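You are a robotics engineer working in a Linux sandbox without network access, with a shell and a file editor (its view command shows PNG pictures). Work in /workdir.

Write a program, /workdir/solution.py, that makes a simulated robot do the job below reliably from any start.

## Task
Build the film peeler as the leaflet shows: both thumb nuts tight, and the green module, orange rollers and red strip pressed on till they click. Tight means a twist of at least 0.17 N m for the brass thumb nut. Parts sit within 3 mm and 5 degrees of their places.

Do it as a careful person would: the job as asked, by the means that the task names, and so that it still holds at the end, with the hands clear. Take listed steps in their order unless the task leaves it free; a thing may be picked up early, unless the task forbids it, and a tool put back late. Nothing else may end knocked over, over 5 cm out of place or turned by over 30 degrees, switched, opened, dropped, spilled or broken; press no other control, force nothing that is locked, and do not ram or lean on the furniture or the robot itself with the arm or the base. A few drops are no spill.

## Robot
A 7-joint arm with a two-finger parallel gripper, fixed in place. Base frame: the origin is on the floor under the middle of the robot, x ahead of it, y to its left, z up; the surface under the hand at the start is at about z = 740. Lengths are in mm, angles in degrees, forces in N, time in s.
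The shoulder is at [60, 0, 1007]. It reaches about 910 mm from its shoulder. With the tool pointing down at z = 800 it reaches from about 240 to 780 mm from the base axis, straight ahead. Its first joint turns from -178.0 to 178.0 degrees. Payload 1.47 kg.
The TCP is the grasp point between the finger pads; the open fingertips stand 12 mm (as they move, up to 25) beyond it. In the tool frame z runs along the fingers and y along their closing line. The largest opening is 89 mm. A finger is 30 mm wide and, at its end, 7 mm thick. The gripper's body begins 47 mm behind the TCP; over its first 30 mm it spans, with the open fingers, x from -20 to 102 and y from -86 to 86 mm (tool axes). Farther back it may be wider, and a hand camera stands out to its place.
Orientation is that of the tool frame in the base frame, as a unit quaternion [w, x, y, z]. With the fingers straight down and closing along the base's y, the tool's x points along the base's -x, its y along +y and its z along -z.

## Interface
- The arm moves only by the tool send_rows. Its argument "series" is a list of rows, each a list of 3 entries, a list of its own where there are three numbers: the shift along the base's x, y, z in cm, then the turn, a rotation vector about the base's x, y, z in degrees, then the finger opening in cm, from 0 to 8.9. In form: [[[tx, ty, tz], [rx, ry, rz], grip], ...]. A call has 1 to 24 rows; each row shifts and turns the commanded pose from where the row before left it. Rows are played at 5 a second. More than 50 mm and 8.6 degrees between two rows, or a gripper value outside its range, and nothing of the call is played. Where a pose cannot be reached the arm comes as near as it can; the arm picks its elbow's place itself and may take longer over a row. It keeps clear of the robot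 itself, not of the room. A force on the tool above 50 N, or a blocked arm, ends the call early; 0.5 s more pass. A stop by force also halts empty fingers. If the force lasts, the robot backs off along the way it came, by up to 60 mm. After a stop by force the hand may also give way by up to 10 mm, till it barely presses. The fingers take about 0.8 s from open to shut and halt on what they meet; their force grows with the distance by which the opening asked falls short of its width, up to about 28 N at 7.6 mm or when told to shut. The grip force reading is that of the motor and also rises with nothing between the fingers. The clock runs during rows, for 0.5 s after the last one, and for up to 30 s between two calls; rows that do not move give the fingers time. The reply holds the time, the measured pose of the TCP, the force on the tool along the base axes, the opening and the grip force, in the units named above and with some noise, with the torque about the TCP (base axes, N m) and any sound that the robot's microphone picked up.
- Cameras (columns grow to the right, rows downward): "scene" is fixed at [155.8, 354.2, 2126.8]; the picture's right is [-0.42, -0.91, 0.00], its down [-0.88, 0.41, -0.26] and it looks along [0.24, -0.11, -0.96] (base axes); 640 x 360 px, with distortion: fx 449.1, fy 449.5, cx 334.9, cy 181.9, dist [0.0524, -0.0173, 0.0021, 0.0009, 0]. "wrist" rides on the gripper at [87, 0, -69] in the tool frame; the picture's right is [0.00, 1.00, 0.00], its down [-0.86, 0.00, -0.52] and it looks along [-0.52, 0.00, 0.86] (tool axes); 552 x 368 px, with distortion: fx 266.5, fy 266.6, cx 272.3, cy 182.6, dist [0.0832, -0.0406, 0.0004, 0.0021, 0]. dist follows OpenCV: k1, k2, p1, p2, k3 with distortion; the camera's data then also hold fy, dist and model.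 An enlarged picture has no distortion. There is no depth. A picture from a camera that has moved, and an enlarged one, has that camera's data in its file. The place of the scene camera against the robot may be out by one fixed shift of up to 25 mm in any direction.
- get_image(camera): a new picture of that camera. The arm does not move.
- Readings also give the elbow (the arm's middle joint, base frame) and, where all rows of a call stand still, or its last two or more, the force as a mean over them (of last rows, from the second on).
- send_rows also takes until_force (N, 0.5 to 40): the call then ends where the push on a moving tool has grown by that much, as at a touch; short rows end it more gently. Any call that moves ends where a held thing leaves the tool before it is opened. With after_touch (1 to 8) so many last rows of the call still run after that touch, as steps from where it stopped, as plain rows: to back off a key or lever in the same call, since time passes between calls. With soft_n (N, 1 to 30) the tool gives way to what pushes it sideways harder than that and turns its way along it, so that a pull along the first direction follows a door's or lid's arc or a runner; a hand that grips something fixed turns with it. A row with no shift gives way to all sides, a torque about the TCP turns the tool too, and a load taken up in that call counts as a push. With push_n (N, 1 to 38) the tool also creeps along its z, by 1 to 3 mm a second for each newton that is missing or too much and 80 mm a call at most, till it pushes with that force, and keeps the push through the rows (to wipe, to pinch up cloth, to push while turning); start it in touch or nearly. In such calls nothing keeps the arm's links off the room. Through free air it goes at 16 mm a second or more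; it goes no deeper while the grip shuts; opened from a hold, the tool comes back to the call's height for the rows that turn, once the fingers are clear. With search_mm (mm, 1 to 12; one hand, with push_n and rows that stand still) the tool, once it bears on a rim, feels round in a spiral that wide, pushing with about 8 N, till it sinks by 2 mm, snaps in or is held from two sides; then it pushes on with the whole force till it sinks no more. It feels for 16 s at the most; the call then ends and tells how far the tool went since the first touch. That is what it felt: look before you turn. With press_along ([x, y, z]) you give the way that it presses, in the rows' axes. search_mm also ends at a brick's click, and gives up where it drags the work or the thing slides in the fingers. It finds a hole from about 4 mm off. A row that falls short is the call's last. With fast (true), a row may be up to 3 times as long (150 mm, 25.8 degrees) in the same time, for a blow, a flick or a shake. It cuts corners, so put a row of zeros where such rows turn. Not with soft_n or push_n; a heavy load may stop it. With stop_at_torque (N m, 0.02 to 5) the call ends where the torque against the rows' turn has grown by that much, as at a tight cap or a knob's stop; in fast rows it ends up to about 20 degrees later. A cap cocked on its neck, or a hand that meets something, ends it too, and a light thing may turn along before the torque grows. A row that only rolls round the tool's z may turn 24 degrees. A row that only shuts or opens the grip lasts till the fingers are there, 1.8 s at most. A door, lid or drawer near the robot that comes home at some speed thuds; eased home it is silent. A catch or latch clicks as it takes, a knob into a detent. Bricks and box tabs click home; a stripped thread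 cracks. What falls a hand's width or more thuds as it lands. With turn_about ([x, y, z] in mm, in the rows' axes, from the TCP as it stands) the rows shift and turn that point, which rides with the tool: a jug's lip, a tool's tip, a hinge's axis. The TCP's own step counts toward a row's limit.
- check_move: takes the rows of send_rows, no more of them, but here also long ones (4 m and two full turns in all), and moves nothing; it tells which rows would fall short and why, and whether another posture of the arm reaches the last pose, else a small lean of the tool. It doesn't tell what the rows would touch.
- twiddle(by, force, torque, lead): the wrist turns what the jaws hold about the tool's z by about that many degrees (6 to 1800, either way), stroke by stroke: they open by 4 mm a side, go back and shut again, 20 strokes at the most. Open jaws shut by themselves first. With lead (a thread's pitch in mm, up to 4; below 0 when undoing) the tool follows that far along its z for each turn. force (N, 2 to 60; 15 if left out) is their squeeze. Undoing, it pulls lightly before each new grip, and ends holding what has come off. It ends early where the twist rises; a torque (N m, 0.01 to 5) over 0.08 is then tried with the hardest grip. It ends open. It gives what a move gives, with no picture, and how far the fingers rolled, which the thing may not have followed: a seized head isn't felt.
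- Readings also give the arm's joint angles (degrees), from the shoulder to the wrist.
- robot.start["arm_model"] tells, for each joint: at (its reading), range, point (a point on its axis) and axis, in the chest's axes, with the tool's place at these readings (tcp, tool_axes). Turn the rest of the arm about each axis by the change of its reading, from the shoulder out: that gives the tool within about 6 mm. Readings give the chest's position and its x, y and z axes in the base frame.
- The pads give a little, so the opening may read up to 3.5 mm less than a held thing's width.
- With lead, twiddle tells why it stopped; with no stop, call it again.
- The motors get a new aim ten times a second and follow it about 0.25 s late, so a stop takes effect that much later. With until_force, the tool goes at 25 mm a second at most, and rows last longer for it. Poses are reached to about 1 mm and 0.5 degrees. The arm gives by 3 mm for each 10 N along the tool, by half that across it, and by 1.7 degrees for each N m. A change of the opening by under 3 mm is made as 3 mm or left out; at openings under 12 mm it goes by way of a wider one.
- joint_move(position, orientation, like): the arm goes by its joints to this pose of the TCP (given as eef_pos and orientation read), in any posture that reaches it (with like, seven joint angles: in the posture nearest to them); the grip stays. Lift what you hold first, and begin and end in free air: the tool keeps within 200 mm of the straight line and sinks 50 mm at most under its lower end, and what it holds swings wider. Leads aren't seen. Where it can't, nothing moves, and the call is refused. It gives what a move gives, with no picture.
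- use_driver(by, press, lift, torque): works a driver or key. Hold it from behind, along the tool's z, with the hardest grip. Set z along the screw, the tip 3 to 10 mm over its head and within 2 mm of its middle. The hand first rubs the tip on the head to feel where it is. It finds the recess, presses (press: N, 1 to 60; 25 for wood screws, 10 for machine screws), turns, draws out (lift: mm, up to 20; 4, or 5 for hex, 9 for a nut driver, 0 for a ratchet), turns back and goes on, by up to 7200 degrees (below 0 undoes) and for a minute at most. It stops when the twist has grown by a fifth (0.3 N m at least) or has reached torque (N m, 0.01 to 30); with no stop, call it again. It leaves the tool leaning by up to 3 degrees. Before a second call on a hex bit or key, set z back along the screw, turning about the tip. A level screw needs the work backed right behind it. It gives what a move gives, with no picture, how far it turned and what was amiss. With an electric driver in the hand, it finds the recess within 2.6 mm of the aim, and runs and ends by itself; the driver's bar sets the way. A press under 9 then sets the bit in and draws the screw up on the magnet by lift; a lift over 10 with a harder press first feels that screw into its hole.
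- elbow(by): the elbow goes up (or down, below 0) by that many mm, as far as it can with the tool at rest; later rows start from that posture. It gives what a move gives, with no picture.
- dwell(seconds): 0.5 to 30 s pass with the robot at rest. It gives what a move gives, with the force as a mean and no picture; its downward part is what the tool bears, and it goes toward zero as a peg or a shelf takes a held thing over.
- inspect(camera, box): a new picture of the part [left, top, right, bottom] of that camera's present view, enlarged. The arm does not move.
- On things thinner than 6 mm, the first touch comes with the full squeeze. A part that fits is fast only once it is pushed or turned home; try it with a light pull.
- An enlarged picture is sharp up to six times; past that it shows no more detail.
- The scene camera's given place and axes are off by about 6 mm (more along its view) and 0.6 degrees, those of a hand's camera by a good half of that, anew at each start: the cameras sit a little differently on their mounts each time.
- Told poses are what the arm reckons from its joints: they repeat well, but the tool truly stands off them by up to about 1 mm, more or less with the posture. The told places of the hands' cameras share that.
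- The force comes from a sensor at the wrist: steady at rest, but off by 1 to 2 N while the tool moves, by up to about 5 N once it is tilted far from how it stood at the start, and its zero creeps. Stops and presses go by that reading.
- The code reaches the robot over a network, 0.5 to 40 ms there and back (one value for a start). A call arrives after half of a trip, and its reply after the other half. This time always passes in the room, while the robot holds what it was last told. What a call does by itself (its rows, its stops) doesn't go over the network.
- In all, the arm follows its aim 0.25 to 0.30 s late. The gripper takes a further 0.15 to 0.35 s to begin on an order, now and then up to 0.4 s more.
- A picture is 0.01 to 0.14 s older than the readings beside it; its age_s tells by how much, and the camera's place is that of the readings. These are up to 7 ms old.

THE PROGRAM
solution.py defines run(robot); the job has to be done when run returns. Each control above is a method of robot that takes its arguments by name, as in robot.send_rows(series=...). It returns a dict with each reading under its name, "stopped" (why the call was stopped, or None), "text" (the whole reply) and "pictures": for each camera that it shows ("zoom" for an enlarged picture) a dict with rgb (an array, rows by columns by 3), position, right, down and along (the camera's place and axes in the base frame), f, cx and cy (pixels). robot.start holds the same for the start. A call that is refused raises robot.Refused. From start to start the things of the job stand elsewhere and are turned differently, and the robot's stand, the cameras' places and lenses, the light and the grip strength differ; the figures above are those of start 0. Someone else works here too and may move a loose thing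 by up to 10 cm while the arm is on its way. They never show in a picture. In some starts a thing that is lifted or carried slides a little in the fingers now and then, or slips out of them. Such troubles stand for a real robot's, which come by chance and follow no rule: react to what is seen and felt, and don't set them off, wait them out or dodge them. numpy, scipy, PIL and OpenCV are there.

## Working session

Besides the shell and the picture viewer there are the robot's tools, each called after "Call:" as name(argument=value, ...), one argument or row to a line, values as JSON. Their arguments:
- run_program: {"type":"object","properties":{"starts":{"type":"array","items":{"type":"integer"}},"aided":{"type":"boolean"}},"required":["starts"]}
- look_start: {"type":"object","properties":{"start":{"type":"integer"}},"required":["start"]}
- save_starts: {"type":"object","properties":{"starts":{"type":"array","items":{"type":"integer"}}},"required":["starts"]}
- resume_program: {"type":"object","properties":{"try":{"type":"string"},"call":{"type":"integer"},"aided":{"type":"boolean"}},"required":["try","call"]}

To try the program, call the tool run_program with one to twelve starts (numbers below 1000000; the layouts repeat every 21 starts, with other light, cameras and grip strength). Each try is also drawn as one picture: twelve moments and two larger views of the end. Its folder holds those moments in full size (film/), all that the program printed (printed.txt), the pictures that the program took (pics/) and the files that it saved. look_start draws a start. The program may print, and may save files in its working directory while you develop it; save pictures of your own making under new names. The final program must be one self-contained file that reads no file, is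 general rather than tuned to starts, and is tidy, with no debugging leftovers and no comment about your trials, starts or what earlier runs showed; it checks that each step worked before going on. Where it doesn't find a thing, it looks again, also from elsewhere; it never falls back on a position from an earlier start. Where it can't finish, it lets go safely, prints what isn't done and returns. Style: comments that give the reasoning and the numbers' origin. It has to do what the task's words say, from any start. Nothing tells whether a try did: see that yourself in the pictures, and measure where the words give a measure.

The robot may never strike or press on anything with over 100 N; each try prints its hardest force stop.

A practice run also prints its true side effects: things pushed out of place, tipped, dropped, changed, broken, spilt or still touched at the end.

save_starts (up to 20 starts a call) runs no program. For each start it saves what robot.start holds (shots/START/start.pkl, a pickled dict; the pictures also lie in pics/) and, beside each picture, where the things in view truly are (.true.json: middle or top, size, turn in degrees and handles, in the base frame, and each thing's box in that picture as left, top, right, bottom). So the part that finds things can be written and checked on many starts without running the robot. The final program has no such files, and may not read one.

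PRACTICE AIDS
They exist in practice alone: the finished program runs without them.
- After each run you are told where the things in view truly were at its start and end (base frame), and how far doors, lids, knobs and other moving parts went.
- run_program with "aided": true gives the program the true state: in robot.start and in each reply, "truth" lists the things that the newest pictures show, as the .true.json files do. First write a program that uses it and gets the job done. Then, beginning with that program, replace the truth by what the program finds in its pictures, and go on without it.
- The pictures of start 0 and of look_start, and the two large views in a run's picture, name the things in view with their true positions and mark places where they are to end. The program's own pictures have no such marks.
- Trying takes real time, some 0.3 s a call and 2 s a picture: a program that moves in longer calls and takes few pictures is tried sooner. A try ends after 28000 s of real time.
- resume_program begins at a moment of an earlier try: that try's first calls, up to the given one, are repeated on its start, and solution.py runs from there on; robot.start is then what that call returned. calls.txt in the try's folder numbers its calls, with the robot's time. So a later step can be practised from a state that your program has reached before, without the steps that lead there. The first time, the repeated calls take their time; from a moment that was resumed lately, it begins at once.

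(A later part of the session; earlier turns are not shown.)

Call:
run_program(
  starts=[0,1,2,3,4,5,6,7,8,9,10,11],
  aided=true,
)

```text
start 0: the program ran to its end; ended at 224 s after 163 calls; force stops 0; side effects: none; picture: runs/013_start0/film.png
truly, at the start (base frame, mm): servo frame middle [422.0, 535.0, 752.0], turned -129.0 degrees; clamp bar middle [629.0, 497.0, 744.0], turned -74.0 degrees; blue servo middle [720.0, 229.0, 757.0], turned -69.0 degrees; black pinch roller middle [707.0, 61.0, 750.0], turned 150.0 degrees; blue servo middle [712.0, -44.0, 757.0], turned 73.0 degrees; black pinch roller middle [539.0, 45.0, 750.0], turned -130.0 degrees; blue servo middle [346.0, 89.0, 757.0], turned 51.0 degrees; black pinch roller middle [380.0, 213.0, 750.0], turned 133.0 degrees; blue servo middle [668.0, -2.0, 757.0], turned -103.0 degrees; black pinch roller middle [703.0, 110.0, 750.0], turned -103.0 degrees; brass thumb nut middle [685.0, 345.0, 747.0], turned 33.0 degrees; brass thumb nut middle [726.0, 461.0, 747.0], turned 7.0 degrees; orange drive roller middle [697.0, -146.0, 750.0], turned -162.0 degrees; orange drive roller middle [620.0, 55.0, 750.0], turned -133.0 degrees; orange drive roller middle [495.0, -87.0, 750.0], turned 37.0 degrees; orange drive roller middle [307.0, -81.0, 750.0], turned -50.0 degrees
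truly, at the end (base frame, mm): servo frame middle [422.0, 535.0, 752.0], turned -129.0 degrees; clamp bar middle [629.0, 497.0, 744.0], turned -74.0 degrees; blue servo middle [720.0, 229.0, 757.0], turned -69.0 degrees; black pinch roller middle [707.0, 61.0, 750.0], turned 150.0 degrees; blue servo middle [712.0, -44.0, 757.0], turned 73.0 degrees; black pinch roller middle [570.0, 220.0, 770.0], turned -135.0 degrees; blue servo middle [346.0, 89.0, 757.0], turned 51.0 degrees; black pinch roller middle [635.0, 145.0, 750.0], turned 97.0 degrees; blue servo middle [515.0, 158.0, 773.0], turned -91.0 degrees; black pinch roller middle [703.0, 110.0, 750.0], turned -103.0 degrees; brass thumb nut middle [685.0, 345.0, 747.0], turned 33.0 degrees; brass thumb nut middle [726.0, 461.0, 747.0], turned 7.0 degrees; orange drive roller middle [697.0, -146.0, 750.0], turned -162.0 degrees; orange drive roller middle [620.0, 55.0, 750.0], turned -133.0 degrees; orange drive roller middle [495.0, -87.0, 750.0], turned 37.0 degrees; orange drive roller middle [447.0, 283.0, 750.0], turned -50.0 degrees

start 1: the program ran to its end; ended at 181 s after 134 calls; force stops 0; side effects: none; picture: runs/013_start1/film.png
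truly, at the start (base frame, mm): servo frame middle [686.0, 520.0, 752.0], turned -177.0 degrees; clamp bar middle [368.0, 546.0, 744.0], turned -100.0 degrees; blue servo middle [787.0, -66.0, 757.0], turned -128.0 degrees; black pinch roller middle [653.0, 271.0, 750.0], turned 74.0 degrees; blue servo middle [525.0, -27.0, 757.0], turned -178.0 degrees; black pinch roller middle [585.0, 15.0, 750.0], turned -32.0 degrees; blue servo middle [511.0, -171.0, 757.0], turned 168.0 degrees; black pinch roller middle [633.0, -41.0, 750.0], turned 58.0 degrees; blue servo middle [522.0, -79.0, 757.0], turned -69.0 degrees; black pinch roller middle [299.0, -31.0, 750.0], turned 60.0 degrees; brass thumb nut middle [617.0, 385.0, 747.0], turned 27.0 degrees; brass thumb nut middle [596.0, 616.0, 747.0], turned 59.0 degrees; orange drive roller middle [583.0, -114.0, 750.0], turned -94.0 degrees; orange drive roller middle [398.0, 87.0, 750.0], turned -70.0 degrees; orange drive roller middle [469.0, -145.0, 750.0], turned 73.0 degrees; orange drive roller middle [660.0, 53.0, 750.0], turned 31.0 degrees
truly, at the end (base frame, mm): servo frame middle [686.0, 520.0, 752.0], turned -177.0 degrees; blue servo middle [787.0, -66.0, 757.0], turned -128.0 degrees; black pinch roller middle [538.0, 260.0, 766.0], turned 26.0 degrees; blue servo middle [525.0, -27.0, 757.0], turned -178.0 degrees; black pinch roller middle [585.0, 15.0, 750.0], turned -32.0 degrees; blue servo middle [511.0, -171.0, 757.0], turned 168.0 degrees; black pinch roller middle [633.0, -41.0, 750.0], turned 58.0 degrees; blue servo middle [522.0, -79.0, 757.0], turned -69.0 degrees; black pinch roller middle [299.0, -31.0, 750.0], turned 60.0 degrees; brass thumb nut middle [632.0, 304.0, 747.0],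 turned 35.0 degrees; brass thumb nut middle [596.0, 616.0, 747.0], turned 59.0 degrees; orange drive roller middle [583.0, -114.0, 750.0], turned -94.0 degrees; orange drive roller middle [398.0, 87.0, 750.0], turned -70.0 degrees; orange drive roller middle [469.0, -145.0, 750.0], turned 73.0 degrees; orange drive roller middle [660.0, 53.0, 750.0], turned 31.0 degrees; red keeper strip middle [374.0, 173.0, 745.0], turned 132.0 degrees

start 2: the program ran to its end; ended at 201 s after 148 calls; force stops 0; side effects: none; picture: runs/013_start2/film.png
truly, at the start (base frame, mm): servo frame middle [339.0, 451.0, 752.0], turned -19.0 degrees; clamp bar middle [707.0, 496.0, 744.0], turned -91.0 degrees; blue servo middle [403.0, 302.0, 757.0], turned -85.0 degrees; black pinch roller middle [443.0, 65.0, 750.0], turned 144.0 degrees; blue servo middle [505.0, 20.0, 757.0], turned -117.0 degrees; black pinch roller middle [637.0, -67.0, 750.0], turned 85.0 degrees; blue servo middle [581.0, -112.0, 757.0], turned -68.0 degrees; black pinch roller middle [359.0, -87.0, 750.0], turned 109.0 degrees; blue servo middle [787.0, -35.0, 757.0], turned 128.0 degrees; black pinch roller middle [738.0, -124.0, 750.0], turned -87.0 degrees; brass thumb nut middle [588.0, 589.0, 747.0], turned -8.0 degrees; brass thumb nut middle [587.0, 418.0, 747.0], turned 84.0 degrees; orange drive roller middle [489.0, -127.0, 750.0], turned 26.0 degrees; orange drive roller middle [431.0, -42.0, 750.0], turned 131.0 degrees; orange drive roller middle [442.0, 167.0, 750.0], turned 47.0 degrees; orange drive roller middle [613.0, -185.0, 750.0], turned 4.0 degrees
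truly, at the end (base frame, mm): servo frame middle [339.0, 451.0, 752.0], turned -19.0 degrees; clamp bar middle [707.0, 496.0, 744.0], turned -91.0 degrees; blue servo middle [514.0, 493.0, 757.0], turned -69.0 degrees; black pinch roller middle [445.0, 72.0, 750.0], turned 118.0 degrees; blue servo middle [505.0, 20.0, 757.0], turned -117.0 degrees; black pinch roller middle [637.0, -67.0, 750.0], turned 85.0 degrees; blue servo middle [581.0, -112.0, 757.0], turned -68.0 degrees; black pinch roller middle [359.0, -87.0, 750.0], turned 109.0 degrees; blue servo middle [787.0, -35.0, 757.0], turned 128.0 degrees; black pinch roller middle [738.0, -124.0, 750.0], turned -87.0 degrees; brass thumb nut middle [588.0, 589.0, 747.0], turned -8.0 degrees; brass thumb nut middle [459.0, 489.0, 747.0], turned 105.0 degrees; orange drive roller middle [489.0, -127.0, 750.0], turned 26.0 degrees; orange drive roller middle [431.0, -42.0, 750.0], turned 132.0 degrees; orange drive roller middle [442.0, 167.0, 750.0], turned 47.0 degrees; orange drive roller middle [613.0, -185.0, 750.0], turned 4.0 degrees

start 3: the program ran to its end; ended at 212 s after 158 calls; force stops 0; side effects: none; picture: runs/013_start3/film.png
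truly, at the start (base frame, mm): servo frame middle [492.0, 389.0, 752.0], turned -90.0 degrees; clamp bar middle [657.0, 457.0, 744.0], turned -88.0 degrees; blue servo middle [582.0, 329.0, 757.0], turned -95.0 degrees; black pinch roller middle [714.0, -124.0, 750.0], turned 154.0 degrees; blue servo middle [641.0, -38.0, 757.0], turned -143.0 degrees; black pinch roller middle [694.0, -11.0, 750.0], turned 131.0 degrees; blue servo middle [579.0, -70.0, 757.0], turned 39.0 degrees; black pinch roller middle [630.0, -197.0, 750.0], turned -155.0 degrees; blue servo middle [788.0, -122.0, 757.0], turned 3.0 degrees; black pinch roller middle [482.0, -248.0, 750.0], turned 24.0 degrees; brass thumb nut middle [706.0, 552.0, 747.0], turned -81.0 degrees; brass thumb nut middle [702.0, 493.0, 747.0], turned 165.0 degrees; orange drive roller middle [450.0, 92.0, 750.0], turned 178.0 degrees; orange drive roller middle [513.0, 32.0, 750.0], turned 38.0 degrees; orange drive roller middle [361.0, -39.0, 750.0], turned 39.0 degrees; orange drive roller middle [631.0, -122.0, 750.0], turned -41.0 degrees
truly, at the end (base frame, mm): servo frame middle [492.0, 389.0, 752.0], turned -90.0 degrees; clamp bar middle [657.0, 457.0, 744.0], turned -88.0 degrees; black pinch roller middle [572.0, -215.0, 750.0], turned 150.0 degrees; blue servo middle [641.0, -38.0, 757.0], turned -143.0 degrees; black pinch roller middle [510.0, -128.0, 750.0], turned 111.0 degrees; blue servo middle [579.0, -70.0, 757.0], turned 39.0 degrees; black pinch roller middle [630.0, -197.0, 750.0], turned -155.0 degrees; blue servo middle [788.0, -122.0, 757.0], turned 3.0 degrees; black pinch roller middle [482.0, -248.0, 750.0], turned 24.0 degrees; brass thumb nut middle [706.0, 552.0, 747.0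], turned -81.0 degrees; brass thumb nut middle [702.0, 493.0, 747.0], turned 165.0 degrees; orange drive roller middle [360.0, 56.0, 750.0], turned 176.0 degrees; orange drive roller middle [513.0, 32.0, 750.0], turned 38.0 degrees; orange drive roller middle [361.0, -39.0, 750.0], turned 39.0 degrees; orange drive roller middle [631.0, -122.0, 750.0], turned -41.0 degrees; red keeper strip middle [710.0, 175.0, 745.0], turned -91.0 degrees

start 4: the program ran to its end; ended at 249 s after 174 calls; force stops 1, the hardest at 50 N; side effects: none; picture: runs/013_start4/film.png
truly, at the start (base frame, mm): servo frame middle [507.0, 416.0, 752.0], turned 82.0 degrees; clamp bar middle [772.0, 468.0, 744.0], turned -25.0 degrees; blue servo middle [583.0, -178.0, 757.0], turned -109.0 degrees; black pinch roller middle [428.0, -161.0, 750.0], turned 94.0 degrees; blue servo middle [607.0, 10.0, 757.0], turned -78.0 degrees; black pinch roller middle [776.0, -187.0, 750.0], turned 16.0 degrees; blue servo middle [469.0, 7.0, 757.0], turned 179.0 degrees; black pinch roller middle [479.0, 104.0, 750.0], turned 173.0 degrees; blue servo middle [698.0, -123.0, 757.0], turned -149.0 degrees; black pinch roller middle [691.0, -181.0, 750.0], turned 28.0 degrees; brass thumb nut middle [622.0, 576.0, 747.0], turned 80.0 degrees; brass thumb nut middle [470.0, 209.0, 747.0], turned 109.0 degrees; orange drive roller middle [698.0, 16.0, 750.0], turned 159.0 degrees; orange drive roller middle [581.0, -103.0, 750.0], turned -101.0 degrees; orange drive roller middle [886.0, -86.0, 750.0], turned 180.0 degrees; orange drive roller middle [769.0, -80.0, 750.0], turned -163.0 degrees
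truly, at the end (base frame, mm): servo frame middle [500.0, 420.0, 752.0], turned 76.0 degrees; clamp bar middle [772.0, 468.0, 744.0], turned -25.0 degrees; blue servo middle [583.0, -178.0, 757.0], turned -109.0 degrees; black pinch roller middle [428.0, -161.0, 750.0], turned 94.0 degrees; blue servo middle [607.0, 10.0, 757.0], turned -78.0 degrees; black pinch roller middle [776.0, -187.0, 750.0], turned 16.0 degrees; blue servo middle [575.0, 262.0, 772.0], turned -131.0 degrees; black pinch roller middle [536.0, -11.0, 752.0], turned 10.0 degrees; blue servo middle [513.0, -42.0, 757.0], turned -94.0 degrees; black pinch roller middle [691.0, -181.0, 750.0], turned 28.0 degrees; brass thumb nut middle [622.0, 576.0, 747.0], turned 80.0 degrees; brass thumb nut middle [422.0, 239.0, 747.0], turned 139.0 degrees; orange drive roller middle [698.0, 16.0, 750.0], turned 159.0 degrees; orange drive roller middle [536.0, 218.0, 766.0], turned 175.0 degrees; orange drive roller middle [886.0, -86.0, 750.0], turned 180.0 degrees; orange drive roller middle [769.0, -80.0, 750.0], turned -163.0 degrees

start 5: the program ran to its end; ended at 270 s after 192 calls; force stops 0; side effects: none; picture: runs/013_start5/film.png
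truly, at the start (base frame, mm): servo frame middle [391.0, 352.0, 752.0], turned -9.0 degrees; clamp bar middle [541.0, 460.0, 744.0], turned -8.0 degrees; blue servo middle [702.0, -38.0, 757.0], turned 34.0 degrees; black pinch roller middle [621.0, -90.0, 750.0], turned -68.0 degrees; blue servo middle [581.0, -4.0, 757.0], turned 18.0 degrees; black pinch roller middle [417.0, -132.0, 750.0], turned 85.0 degrees; blue servo middle [639.0, -150.0, 757.0], turned -158.0 degrees; black pinch roller middle [663.0, 37.0, 750.0], turned -33.0 degrees; blue servo middle [731.0, -175.0, 757.0], turned -81.0 degrees; black pinch roller middle [582.0, -171.0, 750.0], turned -70.0 degrees; brass thumb nut middle [654.0, 378.0, 747.0], turned -179.0 degrees; brass thumb nut middle [762.0, 430.0, 747.0], turned -41.0 degrees; orange drive roller middle [445.0, 97.0, 750.0], turned -41.0 degrees; orange drive roller middle [697.0, 116.0, 750.0], turned -73.0 degrees; orange drive roller middle [355.0, 10.0, 750.0], turned -139.0 degrees; orange drive roller middle [467.0, -184.0, 750.0], turned 51.0 degrees
truly, at the end (base frame, mm): servo frame middle [391.0, 352.0, 752.0], turned -9.0 degrees; clamp bar middle [521.0, 515.0, 744.0], turned 53.0 degrees; blue servo middle [702.0, -38.0, 757.0], turned 34.0 degrees; black pinch roller middle [621.0, -90.0, 750.0], turned -68.0 degrees; blue servo middle [662.0, 143.0, 749.0], turned -36.0 degrees; black pinch roller middle [510.0, -49.0, 750.0], turned 145.0 degrees; blue servo middle [639.0, -150.0, 757.0], turned -158.0 degrees; black pinch roller middle [663.0, 37.0, 750.0], turned -33.0 degrees; blue servo middle [731.0, -175.0, 757.0], turned -81.0 degrees; black pinch roller middle [505.0, 490.0, 758.0], turned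 -44.0 degrees; brass thumb nut middle [654.0, 378.0, 747.0], turned -179.0 degrees; brass thumb nut middle [762.0, 430.0, 747.0], turned -41.0 degrees; orange drive roller middle [474.0, 509.0, 751.0], turned -159.0 degrees; orange drive roller middle [697.0, 116.0, 750.0], turned -73.0 degrees; orange drive roller middle [355.0, 10.0, 750.0], turned -139.0 degrees; orange drive roller middle [467.0, -184.0, 750.0], turned 51.0 degrees

start 6: the program ran to its end; ended at 266 s after 182 calls; force stops 0; side effects: none; picture: runs/013_start6/film.png
truly, at the start (base frame, mm): servo frame middle [515.0, 527.0, 752.0], turned -88.0 degrees; clamp bar middle [591.0, 659.0, 744.0], turned 89.0 degrees; blue servo middle [415.0, 3.0, 757.0], turned -111.0 degrees; black pinch roller middle [535.0, -117.0, 750.0], turned -50.0 degrees; blue servo middle [399.0, 204.0, 757.0], turned 167.0 degrees; black pinch roller middle [580.0, 16.0, 750.0], turned -110.0 degrees; blue servo middle [394.0, 119.0, 757.0], turned 64.0 degrees; black pinch roller middle [689.0, -55.0, 750.0], turned 96.0 degrees; blue servo middle [636.0, 107.0, 757.0], turned -111.0 degrees; black pinch roller middle [481.0, 19.0, 750.0], turned 164.0 degrees; brass thumb nut middle [366.0, 499.0, 747.0], turned 76.0 degrees; brass thumb nut middle [323.0, 444.0, 747.0], turned 101.0 degrees; orange drive roller middle [470.0, 93.0, 750.0], turned -50.0 degrees; orange drive roller middle [521.0, 120.0, 750.0], turned -172.0 degrees; orange drive roller middle [621.0, -42.0, 750.0], turned -93.0 degrees; orange drive roller middle [758.0, -110.0, 750.0], turned 129.0 degrees
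truly, at the end (base frame, mm): servo frame middle [515.0, 527.0, 752.0], turned -88.0 degrees; clamp bar middle [591.0, 659.0, 744.0], turned 89.0 degrees; blue servo middle [651.0, -107.0, 757.0], turned -101.0 degrees; black pinch roller middle [535.0, -117.0, 750.0], turned -50.0 degrees; blue servo middle [399.0, 204.0, 757.0], turned 167.0 degrees; black pinch roller middle [633.0, 23.0, 750.0], turned -61.0 degrees; blue servo middle [394.0, 119.0, 757.0], turned 64.0 degrees; black pinch roller middle [689.0, -55.0, 750.0], turned 96.0 degrees; blue servo middle [636.0, 107.0, 757.0], turned -111.0 degrees; black pinch roller middle [481.0, 19.0, 750.0], turned 164.0 degrees; brass thumb nut middle [366.0, 499.0, 747.0], turned 76.0 degrees; brass thumb nut middle [502.0, 332.0, 763.0], turned 131.0 degrees; orange drive roller middle [527.0, 233.0, 766.0], turned -58.0 degrees; orange drive roller middle [521.0, 120.0, 750.0], turned -172.0 degrees; orange drive roller middle [491.0, -48.0, 751.0], turned -141.0 degrees; orange drive roller middle [758.0, -110.0, 750.0], turned 129.0 degrees

start 7: the program ran to its end; ended at 223 s after 150 calls; force stops 0; side effects: none; picture: runs/013_start7/film.png
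truly, at the start (base frame, mm): servo frame middle [369.0, 422.0, 752.0], turned -178.0 degrees; clamp bar middle [594.0, 432.0, 744.0], turned -94.0 degrees; blue servo middle [656.0, -36.0, 757.0], turned 68.0 degrees; black pinch roller middle [588.0, -38.0, 750.0], turned 140.0 degrees; blue servo middle [675.0, 105.0, 757.0], turned -20.0 degrees; black pinch roller middle [619.0, -157.0, 750.0], turned 46.0 degrees; blue servo middle [408.0, 164.0, 757.0], turned 173.0 degrees; black pinch roller middle [715.0, -195.0, 750.0], turned -60.0 degrees; blue servo middle [383.0, -167.0, 757.0], turned 113.0 degrees; black pinch roller middle [497.0, -79.0, 750.0], turned -112.0 degrees; brass thumb nut middle [726.0, 455.0, 747.0], turned -69.0 degrees; brass thumb nut middle [703.0, 392.0, 747.0], turned 66.0 degrees; orange drive roller middle [510.0, -172.0, 750.0], turned 151.0 degrees; orange drive roller middle [666.0, -108.0, 750.0], turned -55.0 degrees; orange drive roller middle [608.0, -107.0, 750.0], turned -124.0 degrees; orange drive roller middle [358.0, 40.0, 750.0], turned 96.0 degrees
truly, at the end (base frame, mm): servo frame middle [369.0, 422.0, 752.0], turned -178.0 degrees; clamp bar middle [546.0, 507.0, 744.0], turned -158.0 degrees; blue servo middle [656.0, -36.0, 757.0], turned 68.0 degrees; black pinch roller middle [588.0, -38.0, 750.0], turned 140.0 degrees; blue servo middle [675.0, 105.0, 757.0], turned -20.0 degrees; black pinch roller middle [619.0, -157.0, 750.0], turned 46.0 degrees; blue servo middle [408.0, 164.0, 757.0], turned 172.0 degrees; black pinch roller middle [715.0, -195.0, 750.0], turned -60.0 degrees; blue servo middle [383.0, -167.0, 757.0], turned 113.0 degrees; black pinch roller middle [502.0, -75.0, 750.0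], turned -111.0 degrees; brass thumb nut middle [726.0, 455.0, 747.0], turned -69.0 degrees; brass thumb nut middle [703.0, 392.0, 747.0], turned 66.0 degrees; orange drive roller middle [510.0, -172.0, 750.0], turned 151.0 degrees; orange drive roller middle [666.0, -108.0, 750.0], turned -55.0 degrees; orange drive roller middle [608.0, -107.0, 750.0], turned -124.0 degrees; orange drive roller middle [428.0, 149.0, 751.0], turned -13.0 degrees

start 8: the program ran to its end; ended at 200 s after 151 calls; force stops 0; side effects: peel driver is still touched; picture: runs/013_start8/film.png
truly, at the start (base frame, mm): servo frame middle [410.0, 342.0, 752.0], turned 180.0 degrees; clamp bar middle [536.0, 554.0, 744.0], turned -35.0 degrees; blue servo middle [387.0, 66.0, 757.0], turned 19.0 degrees; black pinch roller middle [681.0, 388.0, 750.0], turned -132.0 degrees; blue servo middle [702.0, 62.0, 757.0], turned -22.0 degrees; black pinch roller middle [628.0, -15.0, 750.0], turned -171.0 degrees; blue servo middle [403.0, -58.0, 757.0], turned 98.0 degrees; black pinch roller middle [563.0, -8.0, 750.0], turned 102.0 degrees; blue servo middle [724.0, -168.0, 757.0], turned -92.0 degrees; black pinch roller middle [604.0, -116.0, 750.0], turned 74.0 degrees; brass thumb nut middle [700.0, 499.0, 747.0], turned -68.0 degrees; brass thumb nut middle [617.0, 372.0, 747.0], turned -59.0 degrees; orange drive roller middle [381.0, -141.0, 750.0], turned -159.0 degrees; orange drive roller middle [621.0, -68.0, 750.0], turned 2.0 degrees; orange drive roller middle [675.0, -169.0, 750.0], turned -23.0 degrees; orange drive roller middle [522.0, -223.0, 750.0], turned 39.0 degrees
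truly, at the end (base frame, mm): servo frame middle [410.0, 342.0, 752.0], turned 180.0 degrees; clamp bar middle [536.0, 554.0, 744.0], turned -35.0 degrees; blue servo middle [387.0, 66.0, 757.0], turned 19.0 degrees; black pinch roller middle [681.0, 388.0, 750.0], turned -132.0 degrees; blue servo middle [702.0, 62.0, 757.0], turned -22.0 degrees; black pinch roller middle [628.0, -15.0, 750.0], turned -171.0 degrees; blue servo middle [403.0, -58.0, 757.0], turned 98.0 degrees; black pinch roller middle [532.0, 104.0, 766.0], turned 118.0 degrees; blue servo middle [724.0, -168.0, 757.0], turned -92.0 degrees; black pinch roller middle [605.0, -116.0, 750.0], turned 74.0 degrees; brass thumb nut middle [700.0, 499.0, 747.0], turned -68.0 degrees; brass thumb nut middle [617.0, 372.0, 747.0], turned -59.0 degrees; orange drive roller middle [487.0, 460.0, 751.0], turned -90.0 degrees; orange drive roller middle [621.0, -68.0, 750.0], turned 2.0 degrees; orange drive roller middle [675.0, -169.0, 750.0], turned -23.0 degrees; orange drive roller middle [522.0, -223.0, 750.0], turned 39.0 degrees

start 9: the program ran to its end; ended at 296 s after 204 calls; force stops 0; side effects: none; picture: runs/013_start9/film.png
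truly, at the start (base frame, mm): servo frame middle [597.0, 496.0, 752.0], turned 105.0 degrees; clamp bar middle [705.0, 431.0, 744.0], turned -88.0 degrees; blue servo middle [566.0, -16.0, 757.0], turned -139.0 degrees; black pinch roller middle [423.0, 242.0, 750.0], turned -35.0 degrees; blue servo middle [624.0, -91.0, 757.0], turned 23.0 degrees; black pinch roller middle [507.0, 75.0, 750.0], turned 18.0 degrees; blue servo middle [533.0, -63.0, 757.0], turned 82.0 degrees; black pinch roller middle [696.0, 38.0, 750.0], turned -45.0 degrees; blue servo middle [743.0, -94.0, 757.0], turned 10.0 degrees; black pinch roller middle [460.0, -89.0, 750.0], turned 46.0 degrees; brass thumb nut middle [708.0, 568.0, 747.0], turned 119.0 degrees; brass thumb nut middle [441.0, 525.0, 747.0], turned -35.0 degrees; orange drive roller middle [621.0, 73.0, 750.0], turned 94.0 degrees; orange drive roller middle [670.0, -117.0, 750.0], turned -1.0 degrees; orange drive roller middle [792.0, 56.0, 750.0], turned -148.0 degrees; orange drive roller middle [569.0, -174.0, 750.0], turned 152.0 degrees
truly, at the end (base frame, mm): servo frame middle [597.0, 496.0, 752.0], turned 105.0 degrees; clamp bar middle [705.0, 431.0, 744.0], turned -88.0 degrees; blue servo middle [532.0, 457.0, 757.0], turned -61.0 degrees; black pinch roller middle [501.0, 456.0, 765.0], turned -21.0 degrees; blue servo middle [624.0, -91.0, 757.0], turned 23.0 degrees; black pinch roller middle [507.0, 75.0, 750.0], turned 18.0 degrees; blue servo middle [533.0, -63.0, 757.0], turned 82.0 degrees; black pinch roller middle [696.0, 38.0, 750.0], turned -45.0 degrees; blue servo middle [579.0, 185.0, 773.0], turned -87.0 degrees; black pinch roller middle [482.0, 507.0, 750.0], turned 118.0 degrees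; brass thumb nut middle [708.0, 568.0, 747.0], turned 119.0 degrees; brass thumb nut middle [491.0, 456.0, 749.0], turned -106.0 degrees; orange drive roller middle [621.0, 73.0, 750.0], turned 94.0 degrees; orange drive roller middle [475.0, 467.0, 750.0], turned 110.0 degrees; orange drive roller middle [792.0, 56.0, 750.0], turned -148.0 degrees; orange drive roller middle [569.0, -174.0, 750.0], turned 152.0 degrees

start 10: the program ran to its end; ended at 292 s after 211 calls; force stops 0; side effects: none; picture: runs/013_start10/film.png
truly, at the start (base frame, mm): servo frame middle [694.0, 281.0, 752.0], turned -60.0 degrees; clamp bar middle [559.0, 106.0, 744.0], turned -108.0 degrees; blue servo middle [566.0, -367.0, 757.0], turned 29.0 degrees; black pinch roller middle [634.0, 26.0, 750.0], turned 25.0 degrees; blue servo middle [413.0, -418.0, 757.0], turned 84.0 degrees; black pinch roller middle [646.0, -202.0, 750.0], turned 73.0 degrees; blue servo middle [366.0, -311.0, 757.0], turned -111.0 degrees; black pinch roller middle [709.0, -504.0, 750.0], turned 142.0 degrees; blue servo middle [596.0, -464.0, 757.0], turned 137.0 degrees; black pinch roller middle [410.0, -519.0, 750.0], turned -75.0 degrees; brass thumb nut middle [667.0, 143.0, 747.0], turned -23.0 degrees; brass thumb nut middle [488.0, 286.0, 747.0], turned 133.0 degrees; orange drive roller middle [554.0, -267.0, 750.0], turned -22.0 degrees; orange drive roller middle [511.0, -463.0, 750.0], turned 123.0 degrees; orange drive roller middle [655.0, -421.0, 750.0], turned -129.0 degrees; orange drive roller middle [433.0, -350.0, 750.0], turned -158.0 degrees
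truly, at the end (base frame, mm): servo frame middle [694.0, 281.0, 752.0], turned -60.0 degrees; clamp bar middle [542.0, 294.0, 758.0], turned -129.0 degrees; blue servo middle [566.0, -367.0, 757.0], turned 29.0 degrees; black pinch roller middle [543.0, 263.0, 750.0], turned 133.0 degrees; blue servo middle [413.0, -418.0, 757.0], turned 84.0 degrees; black pinch roller middle [646.0, -202.0, 750.0], turned 73.0 degrees; blue servo middle [623.0, -21.0, 756.0], turned 3.0 degrees; black pinch roller middle [709.0, -504.0, 750.0], turned 142.0 degrees; blue servo middle [596.0, -464.0, 757.0], turned 137.0 degrees; black pinch roller middle [410.0, -519.0, 750.0], turned -75.0 degrees; orange drive roller middle [554.0, -267.0, 750.0], turned -22.0 degrees; orange drive roller middle [511.0, -463.0, 750.0], turned 123.0 degrees; orange drive roller middle [655.0, -421.0, 750.0], turned -129.0 degrees; red keeper strip middle [532.0, 209.0, 745.0], turned 28.0 degrees; green driver module middle [490.0, 52.0, 749.0], turned -95.0 degrees; peeler base middle [547.0, -130.0, 776.0], turned -90.0 degrees

start 11: the program ran to its end; ended at 342 s after 226 calls; force stops 0; side effects: none; picture: runs/013_start11/film.png
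truly, at the start (base frame, mm): servo frame middle [783.0, 344.0, 752.0], turned -173.0 degrees; clamp bar middle [458.0, 208.0, 744.0], turned -20.0 degrees; blue servo middle [380.0, -282.0, 757.0], turned -71.0 degrees; black pinch roller middle [396.0, -71.0, 750.0], turned -2.0 degrees; blue servo middle [475.0, -214.0, 757.0], turned 75.0 degrees; black pinch roller middle [591.0, -257.0, 750.0], turned 99.0 degrees; blue servo middle [642.0, -275.0, 757.0], turned 178.0 degrees; black pinch roller middle [381.0, -348.0, 750.0], turned 3.0 degrees; blue servo middle [566.0, -425.0, 757.0], turned -13.0 degrees; black pinch roller middle [462.0, -267.0, 750.0], turned -78.0 degrees; brass thumb nut middle [610.0, 252.0, 747.0], turned -95.0 degrees; brass thumb nut middle [704.0, 100.0, 747.0], turned -51.0 degrees; orange drive roller middle [838.0, -286.0, 750.0], turned -6.0 degrees; orange drive roller middle [636.0, -203.0, 750.0], turned 109.0 degrees; orange drive roller middle [703.0, -192.0, 750.0], turned 111.0 degrees; orange drive roller middle [554.0, -191.0, 750.0], turned -137.0 degrees
truly, at the end (base frame, mm): servo frame middle [783.0, 344.0, 752.0], turned -173.0 degrees; clamp bar middle [529.0, -25.0, 760.0], turned -89.0 degrees; blue servo middle [587.0, 64.0, 765.0], turned -107.0 degrees; black pinch roller middle [354.0, -17.0, 750.0], turned 10.0 degrees; black pinch roller middle [591.0, -257.0, 750.0], turned 99.0 degrees; blue servo middle [564.0, -118.0, 772.0], turned -159.0 degrees; black pinch roller middle [533.0, 450.0, 753.0], turned -30.0 degrees; blue servo middle [566.0, -425.0, 757.0], turned -13.0 degrees; black pinch roller middle [462.0, -267.0, 750.0], turned -78.0 degrees; brass thumb nut middle [635.0, -79.0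, 747.0], turned 171.0 degrees; brass thumb nut middle [704.0, 100.0, 747.0], turned -51.0 degrees; orange drive roller middle [838.0, -286.0, 750.0], turned -6.0 degrees; orange drive roller middle [628.0, 354.0, 750.0], turned 164.0 degrees; orange drive roller middle [703.0, -192.0, 750.0], turned 111.0 degrees; orange drive roller middle [555.0, -189.0, 750.0], turned -138.0 degrees; red keeper strip middle [690.0, -34.0, 745.0], turned -70.0 degrees
```

```bash
cd /workdir; ls; ls src dev runs | head -150; wc -l src/*.py; cat dev/mk.sh
```

```text
__pycache__
dev
pics
runs
shots
solution.py
src
start0
dev:
E0.npy
cls.py
col.py
dims.py
dims2.py
fit_base.py
fit_base2.py
fit_base3.py
fit_parts.py
fit_parts2.py
fitall.py
lg.sh
lib0.py
lib1.py
mk.sh
pc.py
sheet.py
src_v1
stats.py
stats2.py
t_detect.py
vis0.py
y_gym1.py
z_debug.py

runs:
002_start1
003_start0
004_start0
005_start0
006_start0
007_start0
008_start0
008_start10
008_start11
008_start12
008_start16
008_start17
008_start3
008_start4
009_start1
010_start0
011_start0
012_start1
012_start2
012_start3
012_start4
012_start5
012_start6
013_start0
013_start1
013_start10
013_start11
013_start2
013_start3
013_start4
013_start5
013_start6
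013_start7
013_start8
013_start9

src:
a_geom.py
b_parts.py
c_hand.py
d_vision.py
e_arm.py
f_room.py
g_job.py
  211 src/a_geom.py
  177 src/b_parts.py
   51 src/c_hand.py
  310 src/d_vision.py
  154 src/e_arm.py
  174 src/f_room.py
  356 src/g_job.py
 1433 total
cd /workdir; cat src/*.py > solution.py; [ "$1" = dev ] && cat dev/z_debug.py $2 $3 >> solution.py; python3 -m py_compile solution.py && echo built
```

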